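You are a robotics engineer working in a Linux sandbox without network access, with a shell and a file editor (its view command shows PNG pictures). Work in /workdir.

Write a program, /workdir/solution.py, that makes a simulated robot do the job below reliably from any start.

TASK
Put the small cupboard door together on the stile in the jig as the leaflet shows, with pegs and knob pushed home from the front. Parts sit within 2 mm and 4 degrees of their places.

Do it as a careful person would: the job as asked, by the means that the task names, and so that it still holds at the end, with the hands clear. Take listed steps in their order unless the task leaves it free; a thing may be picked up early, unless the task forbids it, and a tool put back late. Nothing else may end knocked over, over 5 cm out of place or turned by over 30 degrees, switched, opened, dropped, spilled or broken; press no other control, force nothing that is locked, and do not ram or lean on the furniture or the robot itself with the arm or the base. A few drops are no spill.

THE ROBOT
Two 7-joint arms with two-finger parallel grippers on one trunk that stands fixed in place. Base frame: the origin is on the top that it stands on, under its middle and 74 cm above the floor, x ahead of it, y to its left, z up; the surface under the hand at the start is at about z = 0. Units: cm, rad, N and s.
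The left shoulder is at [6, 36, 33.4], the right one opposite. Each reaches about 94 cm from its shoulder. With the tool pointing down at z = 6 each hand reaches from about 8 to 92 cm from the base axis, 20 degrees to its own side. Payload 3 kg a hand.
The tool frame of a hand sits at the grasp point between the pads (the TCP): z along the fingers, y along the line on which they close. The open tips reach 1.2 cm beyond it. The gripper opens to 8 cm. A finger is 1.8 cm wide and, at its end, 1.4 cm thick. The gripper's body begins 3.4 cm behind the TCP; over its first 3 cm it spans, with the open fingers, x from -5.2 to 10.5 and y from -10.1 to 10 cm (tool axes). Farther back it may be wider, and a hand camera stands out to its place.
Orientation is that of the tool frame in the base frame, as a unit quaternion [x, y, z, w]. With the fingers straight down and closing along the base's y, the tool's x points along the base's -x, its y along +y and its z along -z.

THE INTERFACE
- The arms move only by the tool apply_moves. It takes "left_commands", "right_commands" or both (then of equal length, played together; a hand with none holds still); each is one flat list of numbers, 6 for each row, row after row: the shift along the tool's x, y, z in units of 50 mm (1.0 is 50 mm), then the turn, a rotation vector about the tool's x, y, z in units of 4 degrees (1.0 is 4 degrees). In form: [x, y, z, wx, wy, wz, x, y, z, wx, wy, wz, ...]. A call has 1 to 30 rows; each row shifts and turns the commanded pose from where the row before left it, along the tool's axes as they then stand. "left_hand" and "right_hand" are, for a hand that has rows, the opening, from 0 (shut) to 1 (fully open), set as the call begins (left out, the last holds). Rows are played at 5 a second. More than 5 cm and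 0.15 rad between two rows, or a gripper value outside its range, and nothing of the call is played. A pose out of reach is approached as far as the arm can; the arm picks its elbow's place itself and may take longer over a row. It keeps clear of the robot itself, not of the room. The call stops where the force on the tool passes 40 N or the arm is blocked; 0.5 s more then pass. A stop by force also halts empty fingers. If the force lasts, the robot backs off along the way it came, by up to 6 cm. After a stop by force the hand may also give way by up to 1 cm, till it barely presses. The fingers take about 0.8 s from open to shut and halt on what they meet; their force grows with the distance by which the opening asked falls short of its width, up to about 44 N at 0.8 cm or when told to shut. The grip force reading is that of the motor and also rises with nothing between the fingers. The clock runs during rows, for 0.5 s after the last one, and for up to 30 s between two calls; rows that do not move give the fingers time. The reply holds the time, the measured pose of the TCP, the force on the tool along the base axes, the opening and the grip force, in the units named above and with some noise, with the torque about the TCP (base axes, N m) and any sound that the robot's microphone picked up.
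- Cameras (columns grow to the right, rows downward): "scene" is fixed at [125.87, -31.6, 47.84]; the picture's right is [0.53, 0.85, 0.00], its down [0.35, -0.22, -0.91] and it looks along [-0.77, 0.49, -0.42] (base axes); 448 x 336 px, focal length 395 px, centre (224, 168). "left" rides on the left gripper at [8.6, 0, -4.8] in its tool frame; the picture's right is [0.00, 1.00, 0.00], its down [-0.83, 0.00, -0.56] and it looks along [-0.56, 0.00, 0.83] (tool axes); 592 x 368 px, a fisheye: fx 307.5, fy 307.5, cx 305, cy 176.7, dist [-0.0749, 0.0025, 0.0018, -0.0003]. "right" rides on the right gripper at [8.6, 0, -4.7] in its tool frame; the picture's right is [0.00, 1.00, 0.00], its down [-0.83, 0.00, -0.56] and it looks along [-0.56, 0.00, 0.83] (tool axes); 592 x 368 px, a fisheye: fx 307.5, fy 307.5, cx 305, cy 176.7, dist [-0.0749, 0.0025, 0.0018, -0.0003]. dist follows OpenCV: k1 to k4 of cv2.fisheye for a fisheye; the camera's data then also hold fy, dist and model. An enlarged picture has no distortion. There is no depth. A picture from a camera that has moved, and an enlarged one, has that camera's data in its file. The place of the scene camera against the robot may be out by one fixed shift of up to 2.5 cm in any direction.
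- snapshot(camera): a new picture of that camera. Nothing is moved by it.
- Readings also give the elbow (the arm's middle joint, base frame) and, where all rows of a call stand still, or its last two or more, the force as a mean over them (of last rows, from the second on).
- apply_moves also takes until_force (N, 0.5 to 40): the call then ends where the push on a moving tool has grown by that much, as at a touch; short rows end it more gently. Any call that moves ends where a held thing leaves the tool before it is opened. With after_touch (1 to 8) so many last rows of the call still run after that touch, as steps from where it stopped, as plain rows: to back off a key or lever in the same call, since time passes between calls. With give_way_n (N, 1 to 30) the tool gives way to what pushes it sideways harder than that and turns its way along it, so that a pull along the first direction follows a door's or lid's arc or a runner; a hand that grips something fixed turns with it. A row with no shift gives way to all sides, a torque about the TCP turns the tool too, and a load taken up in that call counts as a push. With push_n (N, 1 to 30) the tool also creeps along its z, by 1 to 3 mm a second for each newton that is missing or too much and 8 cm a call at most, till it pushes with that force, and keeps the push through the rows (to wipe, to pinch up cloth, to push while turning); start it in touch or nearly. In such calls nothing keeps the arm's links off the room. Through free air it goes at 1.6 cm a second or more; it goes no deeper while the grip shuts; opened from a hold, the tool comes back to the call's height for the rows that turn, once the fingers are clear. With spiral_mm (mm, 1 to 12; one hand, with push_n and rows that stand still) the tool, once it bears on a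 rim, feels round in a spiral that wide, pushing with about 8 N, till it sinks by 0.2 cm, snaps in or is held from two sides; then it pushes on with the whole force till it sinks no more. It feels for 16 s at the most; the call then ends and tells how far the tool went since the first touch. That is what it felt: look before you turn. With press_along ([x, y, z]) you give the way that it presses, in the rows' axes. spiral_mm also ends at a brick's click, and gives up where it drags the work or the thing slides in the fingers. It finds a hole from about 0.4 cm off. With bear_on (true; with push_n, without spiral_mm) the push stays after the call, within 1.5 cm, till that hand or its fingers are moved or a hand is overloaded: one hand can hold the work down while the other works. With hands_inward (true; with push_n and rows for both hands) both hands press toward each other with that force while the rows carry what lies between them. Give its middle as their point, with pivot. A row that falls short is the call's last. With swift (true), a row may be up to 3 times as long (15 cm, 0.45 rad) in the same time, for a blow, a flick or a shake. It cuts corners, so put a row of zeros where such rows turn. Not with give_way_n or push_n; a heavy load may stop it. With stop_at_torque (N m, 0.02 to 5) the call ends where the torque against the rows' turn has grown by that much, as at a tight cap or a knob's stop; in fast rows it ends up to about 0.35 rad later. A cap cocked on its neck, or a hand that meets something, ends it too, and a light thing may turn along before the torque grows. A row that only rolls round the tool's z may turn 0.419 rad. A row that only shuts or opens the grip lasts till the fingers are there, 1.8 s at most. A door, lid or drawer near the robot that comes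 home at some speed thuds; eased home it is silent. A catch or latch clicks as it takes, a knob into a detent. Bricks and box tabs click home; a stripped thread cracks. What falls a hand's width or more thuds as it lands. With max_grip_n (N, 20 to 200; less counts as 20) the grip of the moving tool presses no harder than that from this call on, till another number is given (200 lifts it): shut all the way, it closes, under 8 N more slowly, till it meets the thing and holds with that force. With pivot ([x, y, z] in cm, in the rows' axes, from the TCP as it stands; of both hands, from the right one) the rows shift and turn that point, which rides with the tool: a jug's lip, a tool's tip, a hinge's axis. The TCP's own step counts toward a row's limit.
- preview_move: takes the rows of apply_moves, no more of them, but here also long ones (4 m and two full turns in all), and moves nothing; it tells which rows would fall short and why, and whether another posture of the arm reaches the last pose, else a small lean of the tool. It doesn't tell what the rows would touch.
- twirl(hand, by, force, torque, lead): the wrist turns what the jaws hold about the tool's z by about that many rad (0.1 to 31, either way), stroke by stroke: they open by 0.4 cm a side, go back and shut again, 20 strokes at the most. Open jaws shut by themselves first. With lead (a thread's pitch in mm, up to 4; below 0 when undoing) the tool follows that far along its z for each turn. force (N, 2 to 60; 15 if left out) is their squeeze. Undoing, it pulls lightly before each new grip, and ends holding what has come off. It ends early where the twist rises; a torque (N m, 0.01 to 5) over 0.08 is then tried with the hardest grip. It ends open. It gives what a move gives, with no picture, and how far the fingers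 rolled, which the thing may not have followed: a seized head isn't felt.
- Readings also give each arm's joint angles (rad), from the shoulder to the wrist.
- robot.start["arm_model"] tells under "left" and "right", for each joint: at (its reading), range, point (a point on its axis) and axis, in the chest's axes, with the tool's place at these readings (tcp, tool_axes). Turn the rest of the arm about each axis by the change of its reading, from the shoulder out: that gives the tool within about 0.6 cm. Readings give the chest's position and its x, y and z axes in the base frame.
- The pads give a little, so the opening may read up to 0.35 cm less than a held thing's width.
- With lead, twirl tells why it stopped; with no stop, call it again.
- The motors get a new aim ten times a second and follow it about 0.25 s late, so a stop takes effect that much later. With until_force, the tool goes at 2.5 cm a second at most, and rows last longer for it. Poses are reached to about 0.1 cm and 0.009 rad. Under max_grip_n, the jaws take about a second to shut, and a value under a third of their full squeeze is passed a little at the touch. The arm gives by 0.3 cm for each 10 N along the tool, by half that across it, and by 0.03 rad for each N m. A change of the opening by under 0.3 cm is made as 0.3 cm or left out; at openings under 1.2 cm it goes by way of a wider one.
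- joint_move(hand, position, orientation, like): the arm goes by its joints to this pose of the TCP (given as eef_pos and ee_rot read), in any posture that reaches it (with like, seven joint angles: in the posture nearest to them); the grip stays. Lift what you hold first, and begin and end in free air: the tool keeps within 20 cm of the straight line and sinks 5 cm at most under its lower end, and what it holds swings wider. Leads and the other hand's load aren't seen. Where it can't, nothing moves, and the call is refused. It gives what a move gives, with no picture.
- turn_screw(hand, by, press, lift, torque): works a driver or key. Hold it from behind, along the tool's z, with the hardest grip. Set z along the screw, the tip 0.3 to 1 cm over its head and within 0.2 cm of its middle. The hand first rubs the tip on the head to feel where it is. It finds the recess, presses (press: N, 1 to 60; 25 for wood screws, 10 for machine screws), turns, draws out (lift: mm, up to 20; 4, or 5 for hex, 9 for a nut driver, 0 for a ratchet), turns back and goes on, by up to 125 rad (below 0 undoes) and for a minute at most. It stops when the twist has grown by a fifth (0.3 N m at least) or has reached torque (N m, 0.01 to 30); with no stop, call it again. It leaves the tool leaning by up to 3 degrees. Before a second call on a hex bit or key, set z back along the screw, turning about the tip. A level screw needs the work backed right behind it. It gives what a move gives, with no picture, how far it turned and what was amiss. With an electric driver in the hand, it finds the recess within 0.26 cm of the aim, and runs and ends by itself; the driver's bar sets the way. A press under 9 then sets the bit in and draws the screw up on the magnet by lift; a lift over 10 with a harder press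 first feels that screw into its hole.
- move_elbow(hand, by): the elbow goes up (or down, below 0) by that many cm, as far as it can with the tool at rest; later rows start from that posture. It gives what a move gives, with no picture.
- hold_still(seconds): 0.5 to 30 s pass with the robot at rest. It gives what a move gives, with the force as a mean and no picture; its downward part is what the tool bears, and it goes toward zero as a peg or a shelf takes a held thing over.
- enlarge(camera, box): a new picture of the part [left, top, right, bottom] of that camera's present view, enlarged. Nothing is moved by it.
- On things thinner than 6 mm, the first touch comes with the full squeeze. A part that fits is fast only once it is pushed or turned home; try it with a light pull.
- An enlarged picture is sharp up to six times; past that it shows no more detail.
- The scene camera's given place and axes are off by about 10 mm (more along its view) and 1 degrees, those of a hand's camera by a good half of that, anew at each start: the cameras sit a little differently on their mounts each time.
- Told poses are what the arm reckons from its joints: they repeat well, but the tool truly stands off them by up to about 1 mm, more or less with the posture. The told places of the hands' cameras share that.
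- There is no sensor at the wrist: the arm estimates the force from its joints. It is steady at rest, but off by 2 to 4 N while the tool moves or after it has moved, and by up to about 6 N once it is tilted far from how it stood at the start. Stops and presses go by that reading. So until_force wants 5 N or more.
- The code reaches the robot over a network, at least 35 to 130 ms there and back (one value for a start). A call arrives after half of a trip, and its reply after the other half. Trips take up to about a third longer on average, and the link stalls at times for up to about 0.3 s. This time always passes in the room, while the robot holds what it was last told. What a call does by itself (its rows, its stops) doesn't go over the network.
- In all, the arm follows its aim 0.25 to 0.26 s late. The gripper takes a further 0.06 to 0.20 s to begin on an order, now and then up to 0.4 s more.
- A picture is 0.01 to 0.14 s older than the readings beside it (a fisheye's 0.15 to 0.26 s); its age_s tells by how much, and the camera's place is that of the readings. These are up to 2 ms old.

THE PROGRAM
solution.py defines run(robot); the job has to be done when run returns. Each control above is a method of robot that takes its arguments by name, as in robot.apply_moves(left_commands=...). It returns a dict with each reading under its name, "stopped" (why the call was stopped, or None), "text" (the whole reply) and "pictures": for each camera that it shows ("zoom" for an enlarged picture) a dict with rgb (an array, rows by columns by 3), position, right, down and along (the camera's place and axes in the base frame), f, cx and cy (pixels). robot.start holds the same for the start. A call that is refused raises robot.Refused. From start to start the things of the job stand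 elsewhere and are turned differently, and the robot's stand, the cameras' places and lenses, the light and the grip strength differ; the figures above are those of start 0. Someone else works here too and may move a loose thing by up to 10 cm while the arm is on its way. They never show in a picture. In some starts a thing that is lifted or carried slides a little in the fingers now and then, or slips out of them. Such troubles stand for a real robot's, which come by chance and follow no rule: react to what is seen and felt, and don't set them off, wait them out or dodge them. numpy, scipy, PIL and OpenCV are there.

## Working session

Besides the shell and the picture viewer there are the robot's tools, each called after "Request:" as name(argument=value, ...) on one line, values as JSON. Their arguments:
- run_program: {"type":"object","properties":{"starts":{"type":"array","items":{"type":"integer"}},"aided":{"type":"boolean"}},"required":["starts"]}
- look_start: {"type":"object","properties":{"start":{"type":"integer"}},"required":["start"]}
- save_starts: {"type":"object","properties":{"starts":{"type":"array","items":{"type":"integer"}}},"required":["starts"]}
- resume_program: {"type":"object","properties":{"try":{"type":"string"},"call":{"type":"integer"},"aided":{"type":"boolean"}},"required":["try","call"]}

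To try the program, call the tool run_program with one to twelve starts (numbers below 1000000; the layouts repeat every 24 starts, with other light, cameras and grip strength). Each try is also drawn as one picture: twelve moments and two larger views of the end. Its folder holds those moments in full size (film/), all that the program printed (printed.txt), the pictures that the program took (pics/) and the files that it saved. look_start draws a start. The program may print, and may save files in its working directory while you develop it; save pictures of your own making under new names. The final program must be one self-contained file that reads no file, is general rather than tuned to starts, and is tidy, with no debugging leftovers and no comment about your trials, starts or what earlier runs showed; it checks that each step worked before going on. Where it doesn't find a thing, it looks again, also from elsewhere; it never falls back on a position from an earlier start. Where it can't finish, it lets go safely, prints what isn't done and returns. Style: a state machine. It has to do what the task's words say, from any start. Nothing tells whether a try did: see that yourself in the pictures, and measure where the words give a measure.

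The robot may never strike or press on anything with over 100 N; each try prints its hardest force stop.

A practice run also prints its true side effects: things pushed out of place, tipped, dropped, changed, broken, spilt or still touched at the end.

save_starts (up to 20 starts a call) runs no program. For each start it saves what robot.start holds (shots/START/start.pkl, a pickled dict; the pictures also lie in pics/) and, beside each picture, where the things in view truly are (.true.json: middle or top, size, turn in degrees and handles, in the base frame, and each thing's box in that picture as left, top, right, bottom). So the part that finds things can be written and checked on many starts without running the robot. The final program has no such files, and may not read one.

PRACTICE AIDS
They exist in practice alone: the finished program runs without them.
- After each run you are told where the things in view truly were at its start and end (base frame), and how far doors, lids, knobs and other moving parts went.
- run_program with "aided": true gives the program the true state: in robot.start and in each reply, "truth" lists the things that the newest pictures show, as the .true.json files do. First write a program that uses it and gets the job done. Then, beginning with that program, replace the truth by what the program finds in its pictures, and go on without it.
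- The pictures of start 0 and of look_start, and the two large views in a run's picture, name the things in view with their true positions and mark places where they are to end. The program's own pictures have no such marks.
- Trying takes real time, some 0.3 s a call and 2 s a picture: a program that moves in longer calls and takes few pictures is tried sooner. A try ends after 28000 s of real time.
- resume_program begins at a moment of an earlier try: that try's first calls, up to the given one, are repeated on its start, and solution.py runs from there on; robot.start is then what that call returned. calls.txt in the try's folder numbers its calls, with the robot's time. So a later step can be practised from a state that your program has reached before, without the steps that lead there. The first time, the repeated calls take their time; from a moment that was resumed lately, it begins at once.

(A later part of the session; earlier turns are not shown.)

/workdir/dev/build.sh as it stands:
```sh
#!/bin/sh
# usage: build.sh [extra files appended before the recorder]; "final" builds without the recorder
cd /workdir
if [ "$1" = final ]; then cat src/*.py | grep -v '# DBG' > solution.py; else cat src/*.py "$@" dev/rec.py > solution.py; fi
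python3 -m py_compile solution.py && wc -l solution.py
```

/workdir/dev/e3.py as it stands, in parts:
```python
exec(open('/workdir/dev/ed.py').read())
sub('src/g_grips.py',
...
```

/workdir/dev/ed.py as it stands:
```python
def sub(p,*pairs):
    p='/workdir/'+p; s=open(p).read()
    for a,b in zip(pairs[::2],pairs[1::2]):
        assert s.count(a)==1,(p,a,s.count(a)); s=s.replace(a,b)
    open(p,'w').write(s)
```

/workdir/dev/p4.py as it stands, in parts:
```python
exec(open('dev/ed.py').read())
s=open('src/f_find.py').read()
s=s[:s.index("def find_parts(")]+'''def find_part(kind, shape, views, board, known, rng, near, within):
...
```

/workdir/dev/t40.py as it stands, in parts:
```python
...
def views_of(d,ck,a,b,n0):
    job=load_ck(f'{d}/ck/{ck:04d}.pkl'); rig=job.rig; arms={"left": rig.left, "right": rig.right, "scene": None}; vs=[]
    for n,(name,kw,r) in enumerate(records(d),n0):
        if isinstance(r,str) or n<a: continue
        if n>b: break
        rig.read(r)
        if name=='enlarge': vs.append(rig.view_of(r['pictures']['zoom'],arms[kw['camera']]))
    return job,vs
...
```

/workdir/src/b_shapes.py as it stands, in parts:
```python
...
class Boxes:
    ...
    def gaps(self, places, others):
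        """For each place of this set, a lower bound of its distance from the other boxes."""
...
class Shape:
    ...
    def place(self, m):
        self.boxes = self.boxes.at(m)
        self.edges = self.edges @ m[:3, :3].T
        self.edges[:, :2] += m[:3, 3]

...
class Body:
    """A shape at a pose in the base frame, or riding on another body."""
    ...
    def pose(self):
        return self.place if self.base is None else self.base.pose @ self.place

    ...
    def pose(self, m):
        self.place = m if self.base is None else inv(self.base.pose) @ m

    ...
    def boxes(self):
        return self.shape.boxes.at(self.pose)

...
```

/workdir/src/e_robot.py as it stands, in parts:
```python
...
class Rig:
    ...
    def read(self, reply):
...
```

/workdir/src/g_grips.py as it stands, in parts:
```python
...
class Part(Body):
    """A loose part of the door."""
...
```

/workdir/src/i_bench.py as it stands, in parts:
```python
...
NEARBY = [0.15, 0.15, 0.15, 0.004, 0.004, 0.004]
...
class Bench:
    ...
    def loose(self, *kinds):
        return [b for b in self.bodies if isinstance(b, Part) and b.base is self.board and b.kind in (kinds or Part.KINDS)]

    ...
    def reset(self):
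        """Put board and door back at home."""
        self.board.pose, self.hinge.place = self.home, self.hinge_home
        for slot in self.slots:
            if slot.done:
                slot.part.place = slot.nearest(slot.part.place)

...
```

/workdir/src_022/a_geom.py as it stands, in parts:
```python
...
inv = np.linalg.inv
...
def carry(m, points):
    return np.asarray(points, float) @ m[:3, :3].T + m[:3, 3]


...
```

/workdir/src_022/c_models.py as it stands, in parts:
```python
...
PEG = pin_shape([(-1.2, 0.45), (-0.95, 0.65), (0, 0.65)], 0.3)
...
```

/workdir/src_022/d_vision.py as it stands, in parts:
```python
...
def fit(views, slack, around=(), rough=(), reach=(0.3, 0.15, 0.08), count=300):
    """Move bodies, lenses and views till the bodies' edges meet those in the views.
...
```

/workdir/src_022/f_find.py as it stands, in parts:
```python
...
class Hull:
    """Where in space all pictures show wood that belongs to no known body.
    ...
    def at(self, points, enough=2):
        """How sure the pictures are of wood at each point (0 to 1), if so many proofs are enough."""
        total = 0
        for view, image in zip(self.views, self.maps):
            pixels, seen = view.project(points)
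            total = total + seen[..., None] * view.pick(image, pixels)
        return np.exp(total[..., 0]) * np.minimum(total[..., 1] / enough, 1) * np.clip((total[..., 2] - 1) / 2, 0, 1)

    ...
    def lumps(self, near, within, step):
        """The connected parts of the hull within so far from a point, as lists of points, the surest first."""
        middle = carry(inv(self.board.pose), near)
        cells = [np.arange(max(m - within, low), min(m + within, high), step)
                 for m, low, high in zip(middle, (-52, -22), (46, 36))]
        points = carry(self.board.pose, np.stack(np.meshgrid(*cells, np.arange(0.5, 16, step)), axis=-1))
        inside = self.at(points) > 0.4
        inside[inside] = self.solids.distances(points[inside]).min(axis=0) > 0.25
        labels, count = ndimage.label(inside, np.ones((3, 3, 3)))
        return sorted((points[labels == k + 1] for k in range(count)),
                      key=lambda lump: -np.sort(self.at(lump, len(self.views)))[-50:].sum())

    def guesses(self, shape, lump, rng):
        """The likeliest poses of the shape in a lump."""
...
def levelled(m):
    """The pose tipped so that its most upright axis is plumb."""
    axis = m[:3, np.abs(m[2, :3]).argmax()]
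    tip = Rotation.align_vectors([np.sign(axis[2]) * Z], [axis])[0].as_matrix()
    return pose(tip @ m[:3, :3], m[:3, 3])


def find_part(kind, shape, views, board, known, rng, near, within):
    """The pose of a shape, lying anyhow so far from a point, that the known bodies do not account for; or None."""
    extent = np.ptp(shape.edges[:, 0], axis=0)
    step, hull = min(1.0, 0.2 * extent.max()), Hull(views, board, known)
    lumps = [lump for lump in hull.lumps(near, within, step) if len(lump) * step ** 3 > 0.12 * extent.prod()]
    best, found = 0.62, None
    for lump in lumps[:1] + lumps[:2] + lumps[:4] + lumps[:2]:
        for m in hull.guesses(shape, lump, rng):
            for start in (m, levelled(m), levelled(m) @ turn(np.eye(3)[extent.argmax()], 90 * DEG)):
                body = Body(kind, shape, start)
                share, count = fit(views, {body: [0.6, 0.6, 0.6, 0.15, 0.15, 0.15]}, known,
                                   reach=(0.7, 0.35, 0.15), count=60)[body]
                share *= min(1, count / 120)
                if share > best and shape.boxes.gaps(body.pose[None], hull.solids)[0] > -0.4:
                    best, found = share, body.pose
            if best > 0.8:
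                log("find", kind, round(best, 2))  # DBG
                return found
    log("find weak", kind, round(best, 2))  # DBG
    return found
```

```bash
cd /workdir; export OMP_NUM_THREADS=1; cat > dev/t41.py <<'E'
exec(open('/workdir/dev/t40.py').read().split("if __name__")[0])
job,vs=views_of('/workdir/runs/025_start14',775,777,798,194); b=job.bench; b.reset()
fit(vs, {b.board: None, b.hinge: None, **dict.fromkeys(vs, NEARBY)}, b.bodies, reach=(0.3, 0.15))
near=b.lost[0].near
shape=Part.KINDS['peg'][0]
print(np.ptp(shape.edges[:,0],axis=0), shape.edges[:,0].min(0), shape.edges[:,0].max(0))
hull=Hull(vs,b.board,b.bodies)
rng=np.random.default_rng(0)
print([ (p.kind, np.round(p.place[:3,3],1)) for p in b.loose()])
for step in (0.62,0.3):
  L=hull.lumps(near,20,step)
  for l in L[:3]:
    print(step,len(l),carry(inv(b.board.pose),l.mean(axis=0)), np.ptp(carry(inv(b.board.pose),l),axis=0))
    for m in hull.guesses(shape,l,rng):
        for start in (m, levelled(m)):
            body=Body('peg',shape,start)
            share,count=fit(vs,{body:[0.6,0.6,0.6,0.15,0.15,0.15]},b.bodies,reach=(0.7,0.35,0.15),count=60)[body]
            P=inv(b.board.pose)@body.pose
            print('   ',np.round(carry(inv(b.board.pose),m[:3,3]),2),np.round(P[:3,3],2),np.round(P[:3,1],2),round(share,2),count,shape.boxes.gaps(body.pose[None],hull.solids)[0])
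E
python3 dev/t41.py; cat src/c_models.py | sed -n 1,127p
```

```text
[1.3 3.1 1.3] [-0.65 -1.2  -0.65] [0.65 1.9  0.65]
[('peg', array([ 18.5, -11.5,   3.2])), ('knob', array([25. , -4.5,  3.2])), ('peg', array([ 17.4, -12.7,   2.1]))]
0.62 11 [30.339 -8.924  2.078] [0.62 1.24 0.62]
    [30.06 -8.98  1.74] [29.77 -9.    1.84] [-0.87 -0.01 -0.5 ] 0.59 133 -0.6798675902630368
    [30.06 -8.98  1.74] [30.31 -8.88  1.67] [ 0.03  0.15 -0.99] 0.76 107 -1.5052888196876733
    [30.76 -9.04  2.37] [30.69 -9.28  2.45] [ 0.58 -0.61  0.54] 0.47 189 -0.4800869709652727
    [30.76 -9.04  2.37] [30.81 -9.24  2.21] [ 0.86 -0.49  0.14] 0.55 161 -0.21141625456875812
    [30.43 -9.03  1.81] [30.44 -8.98  1.7 ] [ 0.27  0.05 -0.96] 0.72 105 -1.4644013445974498
    [30.43 -9.03  1.81] [30.32 -8.89  1.68] [ 0.04  0.14 -0.99] 0.76 107 -1.4941461392247457
    [30.57 -8.64  2.2 ] [30.52 -8.43  2.02] [ 0.39  0.9  -0.19] 0.56 188 -0.0027254819095762217
    [30.57 -8.64  2.2 ] [30.55 -8.43  2.19] [0.44 0.9  0.08] 0.49 195 0.11705536810362582
0.62 14 [ 28.064 -20.14   11.394] [6.2  0.   1.24]
0.62 10 [ 20.819 -20.76   13.706] [4.34 0.   0.62]
0.3 81 [30.321 -8.589  2.1  ] [1.2 2.7 0.9]
    [30.06 -8.84  1.92] [29.73 -8.67  2.11] [-0.85  0.52 -0.08] 0.39 194 0.10599984129980833
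    [30.06 -8.84  1.92] [29.69 -8.82  2.13] [-0.94  0.33  0.04] 0.46 194 0.0952611308656004
    [30.36 -8.5   2.25] [30.26 -8.44  2.09] [-0.06  1.   -0.01] 0.89 202 0.04791985144901356
    [30.36 -8.5   2.25] [30.27 -8.45  2.08] [-0.06  1.   -0.01] 0.9 202 0.05204589607313115
    [30.56 -8.7   2.49] [30.6  -8.84  2.6 ] [0.46 0.25 0.85] 0.46 185 -0.03999602128494106
    [30.56 -8.7   2.49] [30.34 -9.01  2.69] [ 0.11 -0.04  0.99] 0.49 176 0.04759859717384643
    [30.57 -8.52  2.08] [30.62 -8.45  2.15] [0.54 0.84 0.01] 0.43 195 0.1348250305279226
    [30.57 -8.52  2.08] [30.6  -8.46  2.18] [0.54 0.84 0.08] 0.45 190 0.11231325726967156
0.3 249 [ 26.341 -20.208  11.861] [14.7  1.5  5.4]
0.3 36 [ 26.151 -21.142  15.283] [4.8 0.3 1.2]


# ----------------------------------------------------------------------------
# The things of the job. Board frame: x along the stiles, y from the door's
# front to its back, z up from the table.
# ----------------------------------------------------------------------------
DECK = 1.4                                   # top of the board
HINGE_AT = shift(0, 5, 6)                    # the hinge stile in the board frame
JOINTS = (-10.0, 0.0, 10.0)                  # mortises along a stile
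SOCKETS = [(-25.0, y) for y in (-10.0, -1.0, 8.0)]
SOCKET_TOP = 4.0
PANEL_RACKS = [(25.0, 4.0), (25.0, 11.5)]
PEG_CRADLES = [(x, -11.5) for x in (18.5, 23.0, 27.5, 32.0)]
KNOB_CRADLE = (25.0, -4.5)
CRADLE_TOP = 3.2
SHANK = 1.9                                  # length of a peg's or the knob's shank
GROOVE = 0.32                                # half the width of a groove
HOLE = 0.3                                   # from a stile's middle to its holes
RACKS = {"stile": [shift(0, -11, 3) @ turn(X, math.pi)], "panel": [shift(x, y, 6.45) for x, y in PANEL_RACKS],
         "peg": [shift(x, y, CRADLE_TOP) for x, y in PEG_CRADLES], "knob": [shift(*KNOB_CRADLE, CRADLE_TOP)]}
LEAFLET_SLOPE = shift(0, 0, 0.15) @ turn(X, 60.5 * DEG)


def stile_shape(holes, foot=-1.6):
    """Mortises and groove toward +z."""
    s = Shape()
    s.block(both(13), both(1), (foot, 1.6), tone=1)
    s.boxes = (Boxes.span(both(13), both(1), (foot, 1.0)) + Boxes.span(both(13), (-1, -0.42), (foot, 1.6))
               + Boxes.span(both(13), (0.42, 1), (foot, 1.6)))
    side = [(-11.04, 0.42), (-8.96, 0.42), (-8.96, GROOVE), (-1.04, GROOVE), (-1.04, 0.42)]
    side += [(-x, y) for x, y in side[::-1]]
    s.mark([(x, y, 1.6) for x, y in side] + [(x, -y, 1.6) for x, y in side[::-1]], Z)
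    for face in (-1, 1):
        for x in (-11.04, -8.96, -1.04, 1.04, 8.96, 11.04):
            s.edge((x, face * GROOVE, 1.6), (x, face * GROOVE, 1.0), -face * Y, -face * Y)
        for x in holes:
            s.hole((x, face, HOLE), face * Y, 0.33 if x else 0.38)
    return s


def rail_shape(grooves=()):
    """Length along z, width along x, with grooves on the named sides."""
    s = Shape()
    s.block(both(1.6), both(1), both(4.5), tone=1)
    for end in (-1, 1):
        s.boxes += Boxes.span(both(1), both(0.4), (4.4 * end, 6.8 * end))
        s.loft([oblong(both(1), both(0.4), 4.5 * end), oblong(both(1), both(0.4), 6.75 * end),
                oblong(both(0.85), both(0.25), 6.9 * end)], ends=(False, True), tone=1)
        for face in (-1, 1):
            s.hole((0, 0.4 * face, (6.1 - HOLE) * end), face * Y, 0.335)
    for side, y in itertools.product(grooves, both(GROOVE)):
        s.edge((1.6 * side, y, -4.5), (1.6 * side, y, 4.5), side * X, side * X)
        for end in (-1, 1):
            s.edge((1.6 * side, y, 4.5 * end), (side, y, 4.5 * end), end * Z, end * Z)
    return s


def panel_shape():
    """Height along z, width along x, a raised field on both faces."""
    s = Shape()
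    s.block(both(3.92), both(0.25), both(5.05), tone=1)
    s.boxes += Boxes.span(both(2.25), both(0.65), both(3.4)) + Boxes.span(both(2.65), both(0.45), both(3.8))
    return s


def pin_shape(head, radius):
    """The shank along +y from the shoulder at the origin."""
    s = Shape()
    s.turned(head + [(0, radius), (SHANK - 0.15, radius), (SHANK, radius - 0.15)])
    return s


def board_shape():
    s = Shape()
    s.boxes += Boxes.span(both(35), both(17), (0, DECK))
    for a, b in zip(oblong(both(35), both(17), DECK), np.roll(oblong(both(35), both(17), DECK), -1, axis=0)):
        s.edge(a, b, Z, Z, warm=np.cross(b - a, Z))
    s.block(both(14), (2.8, 7.2), (DECK, 5.2), skip=-Z)
    s.block(both(14), (6.03, 7.2), (5.2, 7.2), skip=-Z)
    for x, y in SOCKETS:
        s.block(both(2.4, x), both(1.6, y), (DECK, SOCKET_TOP), skip=-Z)
        s.mark(oblong(both(1.05, x), both(0.44, y), SOCKET_TOP), Z)
    for (x, y), side in itertools.product(PANEL_RACKS, (-1, 1)):
        s.block((x + 3.03 * side, x + 4.83 * side), both(1.1, y), (DECK, 3.9), skip=-Z, solid=False)
        for inner, across in ((4.0, both(1.1, y)), (3.03, (y - 1.1, y - 0.3)), (3.03, (y + 0.3, y + 1.1))):
            s.boxes += Boxes.span((x + inner * side, x + 4.83 * side), across, (DECK, 3.9))
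    for (x, y), side in itertools.product(PEG_CRADLES + [KNOB_CRADLE], (-1, 1)):
        s.block((x + 0.33 * side, x + 0.8 * side), (y + 0.4, y + 1.7), (DECK, CRADLE_TOP), skip=-Z)
    for x, y in PEG_CRADLES:
        s.boxes += Boxes.span(both(0.25, x), (y - 0.9, y - 0.3), (DECK, 2.55))
    s.boxes += Boxes.span(both(0.25, KNOB_CRADLE[0]), both(0.3, KNOB_CRADLE[1] - 1.65), (DECK, 2.1))
    return s


def leaflet_shape():
    """The sheet rises from its front edge, at the origin, toward +y."""
    s = Shape()
    s.mark(oblong(both(21), (0, 29.7), 0), Z)
    s.boxes += Boxes.span(both(21), (0, 30.3), (-0.5, 0))
    s.place(LEAFLET_SLOPE)
    for y in (3, 7, 11, 15):
        s.boxes += Boxes.span(both(21), (y, 19.3), (0, 1.7 * y))
    return s


BOARD, LEAFLET = board_shape(), leaflet_shape()
HINGE_STILE, KNOB_STILE = stile_shape(JOINTS[::2], foot=-0.8), stile_shape(JOINTS)
RAIL, END_RAIL, MIDDLE_RAIL, PANEL = rail_shape(), rail_shape([1]), rail_shape([-1, 1]), panel_shape()
PEG = pin_shape([(-1.2, 0.45), (-0.95, 0.65), (0, 0.65)], 0.3)
KNOB = pin_shape([(-2.4, 0.58), (-2.0, 1.1), (-1.3, 1.1), (-0.7, 0.55), (-0.15, 0.8), (0, 0.8)], 0.35)

# The hand in its tool frame: body, flange, wrist knob, counter box, camera and its stalk.
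HAND = (Boxes.span(both(2.1), (-10.2, 10.2), (-11, -3.4)) + Boxes.span(both(3.1), both(6), (-11.5, -7))
        + Boxes.span(both(4.2), both(4.2), (-17, -11.3)) + Boxes.span((-5.2, -2), both(1.8), (-8.5, -4.5))
        + Boxes.span((0, 9), both(2.4), (-16, -11.5)).at(turn(Z, 225 * DEG))
        + Boxes.span(both(1.6), both(1.6), both(1.4)).at(shift(9.6, 0, -7) @ turn(Y, -34 * DEG))
        + Boxes.span((2, 9), both(0.6), (-10, -7)))
CAMERA_MOUNT = frame(np.array([-0.562, 0, 0.827]), np.array([-0.827, 0, -0.562]), (8.6, 0, -4.75))


def fingers(gap):
    boxes = Boxes()
    for side in (-1, 1):
        boxes += Boxes.span(both(0.9), (side * gap / 2, side * (gap / 2 + 1.4)), (-1.0, 1.2))
        boxes += Boxes.span(both(1.0), (side * (gap / 2 + 0.6), side * (gap / 2 + 2.0)), (-1.9, -0.9))
        boxes += Boxes.span(both(1.1), (side * (gap / 2 + 1.1), side * (gap / 2 + 2.65)), (-3.5, -1.9))
    return boxes
```

```bash
cd /workdir; export OMP_NUM_THREADS=1; python3 - <<'E'
exec(open('dev/ed.py').read())
sub('src/f_find.py', "        inside = self.at(points) > 0.4\n", "        inside = np.array([self.at(layer) > 0.4 for layer in points])\n",
"step, hull = min(1.0, 0.2 * extent.max())", "step, hull = min(1.0, 0.1 * extent.max())")
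E
dev/build.sh dev/inject.py; cat dev/inject.py; cat dev/drops.txt; cat > dev/t42.py <<'E'
import time
exec(open('/workdir/dev/t40.py').read().split("if __name__")[0])
job,vs=views_of('/workdir/runs/025_start14',775,777,798,194); b=job.bench; b.reset()
fit(vs, {b.board: None, b.hinge: None, **dict.fromkeys(vs, NEARBY)}, b.bodies, reach=(0.3, 0.15))
for s in range(4):
  for reg in ((b.lost[0].near,20),(b.board.middle,60)):
    t=time.time()
    m=find_part('peg',PEG,vs,b.board,b.bodies,np.random.default_rng(s),*reg)
    print(time.time()-t, None if m is None else (inv(b.board.pose)@m)[:3,[1,3]].T.round(2))
E
/usr/bin/time -v python3 dev/t42.py 2>&1 | egrep -v "^\s+(Page|Swap|File|Sock|Sig|Vol|Inv|Aver|Major|Minor|Exit)"
```

```text
2774 solution.py


# development only: lets parts fall, to practise the recovery
DROPS = eval(open('/workdir/dev/drops.txt').read())
_take = Job.take
def _dropping_take(self):
    state = _take(self)
    arm = self.plan.arm
    if state is State.INSERT and DROPS.get(self.part.kind):
        drop = DROPS[self.part.kind].pop(0)
        if drop:
            B = self.bench.board.pose[:3, :3]
            goal = moved(arm.pose, B @ np.array(drop[:3], float))
            goal[:3, :3] = (B @ twist((0, 0, 0, *drop[3:]))[:3, :3] @ B.T) @ goal[:3, :3]
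            self.rig.glide(arm, goal)
            self.rig.jaws(arm, arm.gap + 3)
            self.rig.read(self.rig.robot.hold_still(seconds=1.5))
            log("@@@ dropped", self.part.kind, drop)
            raise Knock("dropped for practice")
    return state
Job.take = _dropping_take
{"panel": [(0,-3,2,0.2,0,0.2),(-4,1,3,-0.2,0,0.3)], "stile": [(0,1,3,0.5,0,0.1)], "peg": [(0,0,0,0,0,0),(-5,-1,2,0,0,0.5),None,(-2,3,0,0,0,0)], "knob": [(-3,0,0,0,0,0)]}
bash: line 229: /usr/bin/time: No such file or directory
```

```bash
cd /workdir; cat src/g_grips.py; cat src/h_door.py
```

```text
# ----------------------------------------------------------------------------
# Ways to hold each kind of part, and the choice among them
# ----------------------------------------------------------------------------
TIP = 1.2      # how far the fingertips reach beyond the tool's origin


class Grips:
    """Tool poses in a part's frame that close on one width, each with a cost.

    Grips that are not sure, being shallow or skewed, only serve to lay a part elsewhere or to hand it over.
    """

    def __init__(self, shape, width, rows, sure=True):
        held = np.array([row[0] @ flip for row in rows for flip in (np.eye(4), turn(Z, math.pi))])
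        costs = np.repeat([row[1] for row in rows], 2)
        keep = HAND.gaps(held, shape.boxes) > 0.25
        self.width, self.sure, self.tools, self.costs = width, sure, held[keep], costs[keep]


def pinch(closing, angle, at):
    """The tool at a point, closing along one axis and turned about it from pointing down."""
    return shift(*at) @ turn(closing, angle) @ frame(-Z, closing, (0, 0, 0))


def rail_grips():
    wide, flat, skewed, tenon = [], [], [], []
    for angle in np.arange(0, 360, 15) * DEG:
        side = np.sign(round(math.sin(angle), 3))
        for z, back in itertools.product((-3.8, -2, 0, 2, 3.8), (0, 0.45, 0.7) if side else (0,)):
            cost = 0.5 * back + 0.03 * z * z
            wide.append((pinch(X, angle, (0, -side * back, z)), cost))
            flat.append((pinch(Y, angle, (side * 1.4 * back, 0, z)), cost))
    for side, roll in itertools.product((-1, 1), np.array([-24, -16, -11, -6, 0, 6, 11, 16, 24]) * DEG):
        for rows, closing, up, top, half, spots, bites in (
                (skewed, X, Y, 1.0, 1.6, (-3.8, -2, 0, 2, 3.8), (0.5, 0.75, 1.1)),
                (skewed, Y, X, 1.6, 1.0, (-3.8, -2, 0, 2, 3.8), (0.6, 1.1)),
                (tenon, X, Y, 0.4, 1.0, (-6.0, 6.0), (0.5, 0.75))):
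            for z, bite in itertools.product(spots, bites):
                height = top - bite + TIP * math.cos(roll) - half * math.sin(abs(roll))
                taken = turn(Z, roll) @ frame(-side * up, closing, (0, 0, 0))
                rows.append((moved(taken, side * height * up + z * Z), 0.03 * z * z + 4 * abs(roll) + 2 / bite, 2 * half))
    return [Grips(RAIL, 3.2, wide), Grips(RAIL, 2.0, flat)] + [
        Grips(RAIL, width, [row[:2] for row in skewed + tenon if row[2] == width], sure=False) for width in (2.0, 3.2)]


def overhand(closing, up, spots, tilts, beyond):
    """Grips on either face across up, whose foremost corner reaches so far beyond the part's middle."""
    rows = []
    for side, spot, tilt in grid((-1, 1), spots, np.array(tilts) * DEG):
        height = TIP * math.cos(tilt) + 0.9 * abs(math.sin(tilt)) - beyond
        taken = turn(closing, tilt) @ frame(-side * up, closing, (0, 0, 0))
        rows.append((moved(taken, side * height * up + spot * np.cross(closing, up)), 2 + abs(tilt) + 0.2 * abs(spot)))
    return rows


def panel_grips():
    def rows(turns, heights):
        return [(turn(Y, a * DEG) @ pinch(Y, angle, (x, 0, z)), abs(angle) + 0.4 * abs(x) + z - heights[0])
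                for a, x, z, angle in grid(turns, (-1, 0, 1), heights, np.arange(-30, 31, 10) * DEG)]

    return [Grips(PANEL, 1.3, rows((0, 180), (3, 3.6))), Grips(PANEL, 1.3, rows((90, 270), (2, 2.6)), sure=False),
            Grips(PANEL, 7.9, overhand(X, Y, (-3.5, -2, 2, 3.5), (-30, -15, 0, 15, 30), 0.4), sure=False)]


def stile_grips():
    spots, tilts = (-12, -9, -6, 6, 9, 12), range(-60, 61, 20)
    return [Grips(KNOB_STILE, 2.0, [(pinch(Y, math.pi + a, (x, 0, -0.4)), abs(a) + 0.2 * abs(x))
                                    for x, a in grid((-3, 0, 3), np.arange(-30, 31, 15) * DEG)]),
            Grips(KNOB_STILE, 2.0, overhand(Y, Z, spots, tilts, 0.6), sure=False),
            Grips(KNOB_STILE, 3.2, overhand(Z, Y, spots, tilts, 0.65), sure=False)]


def pin_grips(shape, width, middle):
    """The fingers' foremost corner stays just behind the shoulder, a little beyond the axis."""
    costed = []
    for roll, tilt in itertools.product(np.arange(0, 360, 15) * DEG, np.array([0, 10, 20, 30, 35, 40, 50, 60]) * DEG):
        ahead, under = 0.9 * math.cos(tilt) + 1.2 * math.sin(tilt), 1.2 * math.cos(tilt) - 0.9 * math.sin(tilt)
        costed.append((turn(Y, roll) @ pinch(X, tilt, (0, middle - ahead, under - max(0.15, 0.45 - 1.4 * tilt))), 0.0))
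    return [Grips(shape, width, costed)]


class Part(Body):
    """A loose part of the door."""

    KINDS = {"stile": (KNOB_STILE, stile_grips()), "panel": (PANEL, panel_grips()), "rail": (RAIL, rail_grips()),
             "knob": (KNOB, pin_grips(KNOB, 2.2, -0.5)), "peg": (PEG, pin_grips(PEG, 1.3, 0.0))}

    def __init__(self, kind, place, base=None):
        shape, self.grips = self.KINDS[kind]
        super().__init__(kind, shape, place, base)
        self.slot, self.rest = None, place     # its slot in the door, and where on the board it was last at rest
        self.grooves = np.zeros(2)            # evidence of a groove on a rail's -x and +x side
        self.moves = 0                        # how often it has been laid elsewhere
        self.failures = []                    # the arms and tool poses with which it could not be taken

    @property
    def bottom(self):
        """The height of its lowest corner."""
        boxes = self.boxes
        return (boxes.poses[:, 2, 3] - (np.abs(boxes.poses[:, 2, :3]) * boxes.halves).sum(axis=1)).min()

    def mistrust(self, arm, tools):
        """A cost for grips that are like those that failed."""
        return sum((used is arm) * (0.4 + 1.5 * (norm(tools[:, :3, :3] - tool[:3, :3], axis=(1, 2)) < 0.3))
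                   for used, tool in self.failures)


BACK = 7.0     # how far behind a grip the hand starts and ends
LIFT = 6.0     # how far a part is lifted
Hold = collections.namedtuple("Hold", "cost width gap tool sure")
Plan = collections.namedtuple("Plan", "cost arm hold target q_pick q_place")


def room_along(shell, tools, obstacles, *paths):
    """The least clearance of the shell at the poses and on straight paths from them."""
    room = shell.gaps(tools, obstacles)
    for path, share in itertools.product(paths, (0.2, 0.5, 1.0)):
        live = room > -0.4
        poses = tools[live].copy()
        poses[:, :3, 3] += share * np.broadcast_to(path, (len(tools), 3))[live]
        room[live] = np.minimum(room[live], shell.gaps(poses, obstacles))
    return room


def postures_along(rig, arm, tools, paths, obstacles):
    """For each tool pose, the posture at the end of its first path and how awkward it is (inf if out of reach)."""
    q, cost = rig.reachable(arm, tools, Boxes(), obstacles, 0.0, 6)
    cost += 0.05 * norm(q - arm.q, axis=1)
    for path in paths[::-1]:
        goals = tools.copy()
        goals[:, :3, 3] += path
        outer, ok = arm.chain.solve(goals, q, 12)
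        ok &= (arm.chain.room(outer) > 0.12) & (outer[:, 3] > 0.55)
        cost[~(ok & (rig.clearance(arm, outer, Boxes(), obstacles) > 0))] = np.inf
    return outer, cost


def straddling(width):
    """Tool poses, against the grip, by which the fingers get round a part that is nearly as wide as they open.

    One finger comes down beside the part and nudges it along, while the other swings down behind it.
    """
    tip = shift(0, -4, TIP)
    steps = ((-0.5, -0.2), (0.2, -0.2), (0.7, 0)) if width > 7.5 else ((0, 0),)
    return [shift(y=along) @ tip @ turn(X, lean) @ inv(tip) for along, lean in steps]


def holds_for(rig, part, sure):
    """The ways to take the part where it lies; none if another part lies on it."""
    holds, obstacles = [], rig.all_but(part)
    others = boxes_of([b for b in rig.bodies if isinstance(b, Part) and b is not part])
    if room_along(part.shape.boxes, moved(part.pose, 0.5 * Z)[None], others, LIFT * Z)[0] < -0.3:
        return holds
    for grips in part.grips:
        left = np.full(len(grips.costs), grips.sure or not sure)
        for spare, extra in ((2.2, 0), (1.4, 0.3), (0.8, 0.8)):
            gap = min(8.0, grips.width + spare)
            picks = part.pose @ grips.tools[left]
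            shell = sum(((HAND.grown(0.25) + fingers(gap)).at(m) for m in straddling(grips.width)[::2]), Boxes())
            room = room_along(shell, picks, obstacles, -BACK * picks[:, :3, 2], LIFT * Z)
            room[fingers(grips.width + spare).gaps(grips.tools[left], part.shape.boxes) < 0.15] = 0
            for k, free in zip(np.nonzero(left)[0], room):
                if free > 0.12:
                    cost = grips.costs[k] + extra + 1.5 * max(0.4 - free, 0)
                    holds.append(Hold(cost, grips.width, gap, grips.tools[k], grips.sure))
                    left[k] = False
    return holds


def choose(rig, part, targets, arrival, liking=None, sure=True):
    """The best plan that takes the part to one of the target poses, the last stretch being arrival; or None.

    liking gives a further cost from the tool poses and the targets.
    """
    obstacles, held = rig.all_but(part), part.base in rig.arms
    holds = [part.base.hold._replace(tool=inv(part.place))] if held else holds_for(rig, part, sure)
    if not holds or not len(targets):
        return None
    h, t = grid(range(len(holds)), range(len(targets))).astype(int).T
    targets = np.asarray(targets)
    picks = (part.pose @ np.array([hold.tool for hold in holds]))[h]
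    places = targets[t] @ np.array([hold.tool for hold in holds])[h]
    widths, costs = np.array([(hold.width, hold.cost) for hold in holds])[h].T
    costs += liking(places, targets[t]) if liking else 0
    for width in set(widths):
        live = (widths == width) & (places[:, 2, 2] < 0.3) & np.isfinite(costs)
        room = room_along(HAND.grown(0.25) + fingers(width + 0.9), places[live], obstacles,
                          -BACK * places[live, :3, 2], -arrival)
        costs[live] += np.where(room > 0.05, 1.5 * np.maximum(0.4 - room, 0), np.inf)
    order = [k for k in np.argsort(costs) if np.isfinite(costs[k]) and places[k, 2, 2] < 0.3]
    best = None
    for first in range(0, min(len(order), 600), 50):
        batch = order[first:first + 50]
        if best and costs[batch[0]] + 0.8 > best.cost:
            break
        for arm in [part.base] if held else rig.arms:
            q_pick, one = np.tile(arm.q, (len(batch), 1)), 0
            if not held:
                q_pick, one = postures_along(rig, arm, picks[batch], [-BACK * picks[batch, :3, 2], LIFT * Z], obstacles)
                one += part.mistrust(arm, inv(part.pose) @ picks[batch])
            q_place, two = postures_along(rig, arm, places[batch], [-arrival, -BACK * places[batch, :3, 2]], obstacles)
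            total = costs[batch] + one + two + 0.1 * norm(q_pick - q_place, axis=1)
            k = total.argmin()
            if total[k] < (best.cost if best else np.inf):
                best = Plan(total[k], arm, holds[h[batch[k]]], targets[t[batch[k]]], q_pick[k], q_place[k])
    return best


MEETING = (52, 0, 40)


def relay_room(part, given):
    """For each of the part's sure grips, how far it keeps from a hand that holds the part at the given pose."""
    grips, hand = part.grips[0], HAND + fingers(8.0) + fingers(4.0)
    hand = sum((hand.at(given @ shift(z=-share * BACK)) for share in (0, 0.5, 1)), Boxes())
    return room_along(HAND + fingers(grips.width + 2.2), grips.tools, hand, -BACK * grips.tools[:, :3, 2])


def choose_lift(rig, part):
    """A plan, with no target, to lift the part anyhow so that the other hand can take it over; or None."""
    def liking(tools, targets):
        room = np.array([relay_room(part, given).max() for given in inv(targets) @ tools])
        return np.where(room > 0.8, -0.5 * np.minimum(room, 3), np.inf)

    plan = choose(rig, part, [moved(part.pose, LIFT * Z)], -Z, liking, sure=False)
    return plan and plan._replace(target=None)


def choose_relay(rig, giver):
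    """A plan for the other hand to take the held part over in the air, with a sure grip; or None.

    Its target is where the part is held out, and q_place the posture that holds it there.
    """
    part, taker = giver.load, rig.other(giver)
    grips, given, obstacles = part.grips[0], inv(part.place), rig.all_but(part)
    room = relay_room(part, given)
    costs, plans = grips.costs - 0.7 * np.minimum(room, 3.5), []
    poses = shift(*MEETING) @ twist(np.pad(Rotation.random(1500, 2).as_rotvec(), ((0, 0), (3, 0))))
    for k in [k for k in np.argsort(costs) if room[k] > 0.8][:6]:
        gives, takes = poses @ given, poses @ grips.tools[k]
        ease = np.minimum(*(tools[:, :3, 2] @ unit([0.4, -np.sign(arm.chain.points[0, 1]), -0.6])
                            for arm, tools in ((giver, gives), (taker, takes))))
        best = np.argsort(-ease)[:40]
        q_give, one = postures_along(rig, giver, gives[best], [-BACK * gives[best, :3, 2]], obstacles)
        q_give, _ = giver.chain.solve(gives[best], q_give)
        q_take, two = postures_along(rig, taker, takes[best], [-BACK * takes[best, :3, 2]], obstacles)
        for n in np.argsort(one + two)[:8]:
            if (np.isfinite(one[n] + two[n]) and rig.clearance(giver, q_give[n], rig.shell(giver), obstacles)[0] > 2
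                    and rig.clearance(taker, q_take[n], HAND, giver.limbs(q_give[n]))[0] > 2):
                hold = Hold(0, grips.width, grips.width + 2.2, grips.tools[k], True)
                plans.append(Plan(costs[k] + one[n] + two[n], taker, hold, poses[best[n]], q_take[n], q_give[n]))
    return min(plans, key=lambda plan: plan.cost, default=None)


def free_spots(rig, board, rail):
    """Poses of a rail lying flat on the board with room for a leaning hand, the roomiest and nearest first."""
    obstacles = rig.all_but(rail)
    obstacles = obstacles.only(obstacles.poses[:, 2, 3] + obstacles.halves[:, 2] > DECK + 0.5)
    places = grid(np.arange(-33, 22, 1.5), np.arange(-14, 15, 2), np.arange(0, 180, 15) * DEG)
    spots = board.pose @ on_table(places) @ shift(z=DECK + 1) @ turn(X, 90 * DEG)
    spots = spots[(RAIL.boxes.gaps(spots, obstacles) > 1.2) & (norm(spots[:, :3, 3] - rail.middle, axis=1) > 3)]
    ends = np.stack([carry(inv(board.pose), (spots @ shift(z=z))[:, :3, 3]) for z in (-3, 3)])
    spots = spots[(np.abs(ends[..., :2]) < [34, 15.5]).all(axis=(0, 2))]
    room = np.zeros(len(spots))
    for grip in (pinch(X, -60 * DEG, (0, 0.7, 0)), pinch(X, -120 * DEG, (0, 0.7, 0)) @ turn(Z, math.pi)):
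        room += np.clip((HAND + fingers(5.4)).gaps(spots @ grip, obstacles), -0.2, 1.0)
    order = np.argsort(0.02 * norm(spots[:, :3, 3] - rail.middle, axis=1) - room)
    chosen = []
    for spot in spots[order[room[order] > 0.3]]:
        if len(chosen) < 8 and all(norm(spot[:3, 3] - c[:3, 3]) > 5 or abs(spot[:3, 2] @ c[:3, 2]) < 0.8 for c in chosen):
            chosen.append(spot)
    return chosen


Slide = collections.namedtuple("Slide", "cost arm tool target q")
PRESS_GAP = 3.6


def choose_slide(rig, board, part):
    """A plan to press on a lying part with both fingertips and slide it to where it can be taken; or None."""
    obstacles, start, boxes = rig.all_but(part), part.pose, part.shape.boxes
    halves = (np.abs(boxes.poses[:, :3, 3]) + boxes.halves).max(axis=0)
    level, length = np.abs(start[2, :3]).argmax(), halves.argmax()
    if abs(start[2, level]) < 0.98 or level == length or part.bottom > DECK + 0.6:
        return None
    half, up, lengthwise = halves[level], np.sign(start[2, level]) * np.eye(3)[level], np.eye(3)[length]
    walls = obstacles.only(obstacles.poses[:, 2, 3] + obstacles.halves[:, 2] > start[2, 3] - half + 0.5)
    moves = grid(np.arange(-30, 31, 2), np.arange(-8, 9), np.arange(-60, 61, 15) * DEG)
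    moves = moves[norm(moves * [1, 1, 5], axis=1) > 1.9]
    moves[:, :2] = moves[:, :2] @ board.pose[:2, :2].T

    def along(moves, share):
        return shift(*part.middle) @ on_table(share * moves) @ shift(*-part.middle) @ start

    def borne(poses):
        spots = [(poses @ shift(*s * lengthwise))[:, :3, 3] for s in (-2.5, 2.5)]
        ground = [35, 17] if start[2, 3] - half > DECK / 2 else [50, 34]
        return np.minimum(ground - np.abs(carry(inv(board.pose), spots)[..., :2]), 1.5).min(axis=(0, 2))

    shares = np.linspace(1, 0.1, 10)
    free, firm = boxes.gaps(start[None], walls)[0], borne(start[None])[0]
    for share in shares:
        poses = along(moves, share)
        moves = moves[(boxes.gaps(poses, walls) > min(0.6, free - 0.1 + 0.7 * share))
                      & (borne(poses) > min(1.0, firm - 0.1))]
    across = np.cross(up, lengthwise)
    grips = [frame(-up, side * across, (1.45 - half) * up + spot * halves[length] * lengthwise)
             for side in (-1, 1) for spot in (-0.5, 0, 0.5)]
    hand = HAND + fingers(2 * halves @ np.abs(across) + 2.2)
    room = np.sum([np.clip(hand.gaps(along(moves, 1) @ grip, walls), 0, 0.6) for grip in grips], axis=0)
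    costs = 0.1 * norm(moves[:, :2], axis=1) + 2 * np.abs(moves[:, 2]) - room
    order = [k for k in np.argsort(costs) if room[k] > 1.1][:80]
    moves, costs, plans = moves[order], costs[order], []
    for side, lean, arm in itertools.product((-1, 1), (0, -0.25, 0.25, -0.5, 0.5), rig.arms):
        tool = frame(-up, side * lengthwise, half * up) @ turn(Y, lean) @ shift(-0.9 * np.sign(lean), 0, -TIP)
        shell = HAND + fingers(PRESS_GAP)
        if not len(moves) or room_along(shell, (start @ tool)[None], obstacles, -BACK * (start @ tool)[:3, 2])[0] < 0.5:
            continue
        q, cost = postures_along(rig, arm, (start @ tool)[None], [-BACK * (start @ tool)[:3, 2]], obstacles)
        total, now = costs + cost[0] + 2 * abs(lean), np.repeat(q, len(moves), axis=0)
        for share in shares[::-1]:
            live = np.isfinite(total)
            if live.any():
                now[live], ok = arm.chain.solve(along(moves[live], share) @ tool, now[live], 10)
                ok &= (arm.chain.room(now[live]) > 0.12) & (rig.clearance(arm, now[live], shell, obstacles) > 0.5)
                total[live] += np.where(ok, 0, np.inf)
        k = total.argmin()
        if np.isfinite(total[k]):
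            plans.append(Slide(total[k], arm, tool, along(moves[k:k + 1], 1)[0], q[0]))
    return min(plans, key=lambda plan: plan.cost, default=None)


# ----------------------------------------------------------------------------
# The door: its places in the leaflet's order, and the sorting of the rails
# ----------------------------------------------------------------------------
HALF_TURNS = [np.eye(4)] + [turn(axis, math.pi) for axis in (X, Y, Z)]
ROLLS = [turn(Y, a * DEG) for a in range(-90, 91, 15)]


# For each kind of part: its way in, how far it goes in, how far its leading end is ahead of its origin,
# the half size of a picture of that end, and a step aside from which its own hand's camera sees its place.
Fitting = collections.namedtuple("Fitting", "inward depth lead window aside")
FITTINGS = {"rail": Fitting(-Z, 2.4, 6.9, (4.5, 2, 3.5), (0, 0, 1)),
            "panel": Fitting(-Z, 11.95, 5.05, (6.5, 2, 4), (0, -2, 0)),
            "stile": Fitting(-Z, 2.4, 1.6, (13, 2, 4), (0, -5, 0)),
            "peg": Fitting(Y, SHANK, SHANK, (2.5, 3, 2.5), (0, -1, 2.5)),
            "knob": Fitting(Y, SHANK, SHANK, (2.5, 3.5, 2.5), (0, -1, 3))}


class Slot:
    """The place of one part in the hinge stile's frame.

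    The part may sit there in any of the turns, and goes into the parts in the host slots.
    """

    def __init__(self, name, kind, hinge, place, turns, hosts=()):
        self.name, self.kind, self.hinge, self.place, self.turns, self.hosts = name, kind, hinge, place, turns, hosts
        self.inward, self.depth, self.lead, self.window, self.aside = FITTINGS[kind]
        self.is_pin = turns is ROLLS
        self.corners = np.outer({"stile": JOINTS[::2], "panel": both(3.5)}.get(kind, [0]), X)
        self.viewing = 26 if kind == "stile" else 13 if self.is_pin else 18
        self.pinched = self.is_pin and bool(hosts)     # nothing backs the door up there
        self.part, self.plan, self.done, self.presses = None, None, False, 0

    @property
    def way(self):
        return self.hinge.pose[:3, :3] @ self.inward

    @property
    def mouth(self):
        """Where the part's leading end begins to go in."""
        return self.pose[:3, 3] + (self.lead - self.depth) * self.way

    @property
    def pose(self):
        """The place, shifted and swung to suit the hosts as they now stand at its mouth."""
        hosts, mouth = [h for h in self.hosts if h.part], self.place[:3, 3] + (self.lead - self.depth) * self.inward
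        if not hosts:
            return self.hinge.pose @ self.place
        spots = [mouth if self.is_pin else np.append(h.place[0, 3], mouth[1:]) for h in hosts]
        offs = np.array([carry(h.part.place @ inv(h.nearest(h.part.place)), s) - s for h, s in zip(hosts, spots)])
        along = np.array(spots)[:, 0] - mouth[0]
        swing = along @ offs[:, 1] / (along @ along + 10)
        offs[:, 1] -= swing * along
        middle = (offs.min(axis=0) + offs.max(axis=0)) / 2
        return self.hinge.pose @ shift(*mouth + middle) @ turn(Z, swing) @ shift(*-mouth) @ self.place

    def nearest(self, m, place=None):
        """The place in the one of its turns that is nearest to m."""
        place = self.place if place is None else place
        if self.is_pin:
            return frame(place[:3, 1], m[:3, 2], place[:3, 3]) @ frame(Y, Z, (0, 0, 0))
        return min((place @ t for t in self.turns), key=lambda p: apart(p, m)[1])


def door_steps(hinge):
    middle = Slot("middle rail", "rail", hinge, shift(0, 0, 6.1), HALF_TURNS)
    ends = [Slot("end rail", "rail", hinge, shift(x, 0, 6.1) @ turn(Z, math.pi * (x > 0)), HALF_TURNS[:2])
            for x in JOINTS[::2]]
    panels = [Slot("panel", "panel", hinge, shift(x / 2, 0, 6.1), HALF_TURNS, (middle, end))
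              for x, end in zip(JOINTS[::2], ends)]
    stile = Slot("knob stile", "stile", hinge, shift(0, 0, 12.2) @ turn(X, math.pi), HALF_TURNS[:1], [middle] + ends)
    pegs = [Slot("peg", "peg", hinge, shift(x, -1, z), ROLLS, hosts)
            for z, hosts in ((HOLE, ()), (12.2 - HOLE, (stile,))) for x in JOINTS[::2]]
    knob = Slot("knob", "knob", hinge, shift(0, -1, 12.2 - HOLE), ROLLS, (stile,))
    return [[middle], ends, panels, [stile], pegs, [knob]]


GROOVE_SPOTS = grid(np.linspace(-0.85, 0.85, 18), np.linspace(-3.8, 3.8, 20))


def side_points(rail, side):
    """Points across and along one of the rail's narrow sides: (across, along, 3)."""
    return carry(rail.pose, np.insert(GROOVE_SPOTS, 0, 1.65 * side, axis=1)).reshape(18, 20, 3)


def side_in_sight(rail, side, eye, screens):
    """Along the side, where the eye sees the whole of its breadth, and how squarely."""
    points = side_points(rail, side)
    seen = ~screens.hide(eye, points.reshape(-1, 3)).reshape(18, 20).any(axis=0)
    sight = inv(rail.pose)[:3, :3] @ unit(eye - points.mean(axis=(0, 1)))
    return seen, side * sight[0]


def groove_evidence(view, rail, side, screens):
    """How much the view speaks for (up to 1) or against (down to -1) a groove: steps up and down across the side."""
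    seen, square = side_in_sight(rail, side, view.eye, screens + view.robot_boxes)
    pixels, inside = view.project(side_points(rail, side))
    seen &= inside.all(axis=0)
    if seen.sum() < 6 or square < 0.35 or norm(pixels[0, 10] - pixels[-1, 10]) < 22:
        return 0.0
    profiles = np.log(view.pick(view.light, pixels[2:-2, seen]) + 8)
    steps = np.median(profiles[2:] - profiles[:-2], axis=1)
    step = max(min(steps.max(), -steps.min()), 0.01)
    log("groove", side, round(float(step), 2), round(square, 2), seen.sum())  # DBG
    return float(np.clip(math.log(step / 0.11) / 0.6, -1, 1))


def sort_rails(rails):
    """The likeliest middle rail with the grooved side of each of the others, and the lead of that reading."""
    readings = []
    for middle in rails:
        ends = [r for r in rails if r is not middle]
        for sides in itertools.product((0, 1), repeat=len(ends)):
            readings.append((middle.grooves.sum() + sum(r.grooves[s] for r, s in zip(ends, sides)),
                             middle, dict(zip(ends, sides))))
    readings.sort(key=lambda reading: -reading[0])
    return readings[0][1], readings[0][2], readings[0][0] - readings[1][0]
```

```bash
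cd /workdir; export OMP_NUM_THREADS=1; cat >> dev/t42.py <<'E'
import resource; print(resource.getrusage(resource.RUSAGE_SELF).ru_maxrss/1e3,'MB')
E
python3 dev/t42.py 2>&1
```

```text
find peg 0.9
0.8908932209014893 [[-0.06  1.   -0.02]
 [30.27 -8.46  2.09]]
find peg 0.91
2.054757595062256 [[-0.06  1.   -0.02]
 [30.27 -8.46  2.08]]
find peg 0.9
0.7289624214172363 [[-0.06  1.   -0.02]
 [30.28 -8.46  2.08]]
find peg 0.91
1.9869799613952637 [[-0.07  1.   -0.02]
 [30.28 -8.46  2.08]]
find peg 0.9
0.8364033699035645 [[-0.06  1.   -0.02]
 [30.28 -8.46  2.08]]
find peg 0.9
1.9949533939361572 [[-0.06  1.   -0.02]
 [30.27 -8.46  2.08]]
find peg 0.9
0.7557227611541748 [[-0.06  1.   -0.03]
 [30.27 -8.46  2.09]]
find peg 0.91
1.9708857536315918 [[-0.06  1.   -0.04]
 [30.27 -8.45  2.09]]
418.524 MB
```

```bash
cd /workdir; cp runs/022_start14/ck/0315.pkl dev/resume.pkl; echo '{"peg": [(0,0,0,0,0,0),(-5,-1,2,0,0,0.5),None,(-2,3,0,0,0,0)], "knob": [(-3,0,0,0,0,0)]}' > dev/drops.txt; dev/build.sh dev/inject.py; cat dev/tl.sh dev/L.sh
```

```text
2774 solution.py
#!/bin/sh
# troubles of a run, repeated lines folded
grep -E '!!!|^\[[0-9]+ t[0-9]+\] ---|stopped|spiral|sound|Traceback|missing|found|=====|refused' $1/log.txt | grep -v "RECOVER" | cut -c1-${2:-110} | awk '{k=$0; sub(/^\[[^]]*\] /,"",k); if(k!=p) print; p=k}'
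#!/bin/sh
awk -v a=$2 -v b=$3 '{n=substr($1,2)+0; if(n>=a&&n<=b)print}' runs/$1/log.txt | cut -c1-${4:-170}
```

Request:
resume_program(try="022_start14", call=315, aided=true)

```text
start 14: the program ran to its end; ended at 1422 s after 452 calls; force stops 0; side effects: none; picture: runs/026_start14/film.png
truly, at the start (base frame, cm): knob stile middle [54.8, 15.2, 3.0], turned 135.0 degrees; end rail middle [66.3, 12.2, 2.4], turned 31.0 degrees; middle rail middle [52.7, -18.5, 2.4], turned -121.0 degrees; end rail middle [33.8, -2.2, 2.4], turned -121.0 degrees; cherry door panel middle [26.5, 22.3, 6.5], turned 135.0 degrees; cherry door panel middle [21.2, 17.0, 6.5], turned 135.0 degrees; walnut peg middle [41.8, 28.4, 3.2], turned 135.0 degrees; walnut peg middle [38.6, 31.6, 3.2], turned 135.0 degrees; walnut peg middle [35.5, 34.8, 3.2], turned 135.0 degrees; walnut peg middle [32.3, 37.9, 3.2], turned 135.0 degrees; walnut door knob middle [32.7, 28.5, 3.2], turned 135.0 degrees; hinge stile middle [43.5, 3.9, 6.0], turned 135.0 degrees; door board middle [47.0, 7.4, 3.6], turned 135.0 degrees
truly, at the end (base frame, cm): knob stile middle [43.4, 3.9, 18.2], turned 135.0 degrees; end rail middle [36.4, 10.9, 12.1], turned -45.0 degrees; middle rail middle [43.5, 3.9, 12.1], turned -45.0 degrees; end rail middle [50.5, -3.2, 12.1], turned 135.0 degrees; cherry door panel middle [47.0, 0.3, 12.1], turned 135.0 degrees; cherry door panel middle [39.9, 7.4, 12.1], turned 135.0 degrees; walnut peg middle [41.8, 28.4, 3.2], turned 137.0 degrees; walnut peg middle [39.9, 30.3, 2.1], turned -66.0 degrees; walnut peg middle [41.5, 35.2, 2.0], turned -35.0 degrees; walnut peg middle [32.3, 38.0, 3.2], turned 137.0 degrees; walnut door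 knob middle [32.7, 28.5, 3.2], turned 135.0 degrees
Not done: peg, peg, peg, peg, knob (a peg is not to be found)
real 1196 cpu 334
```

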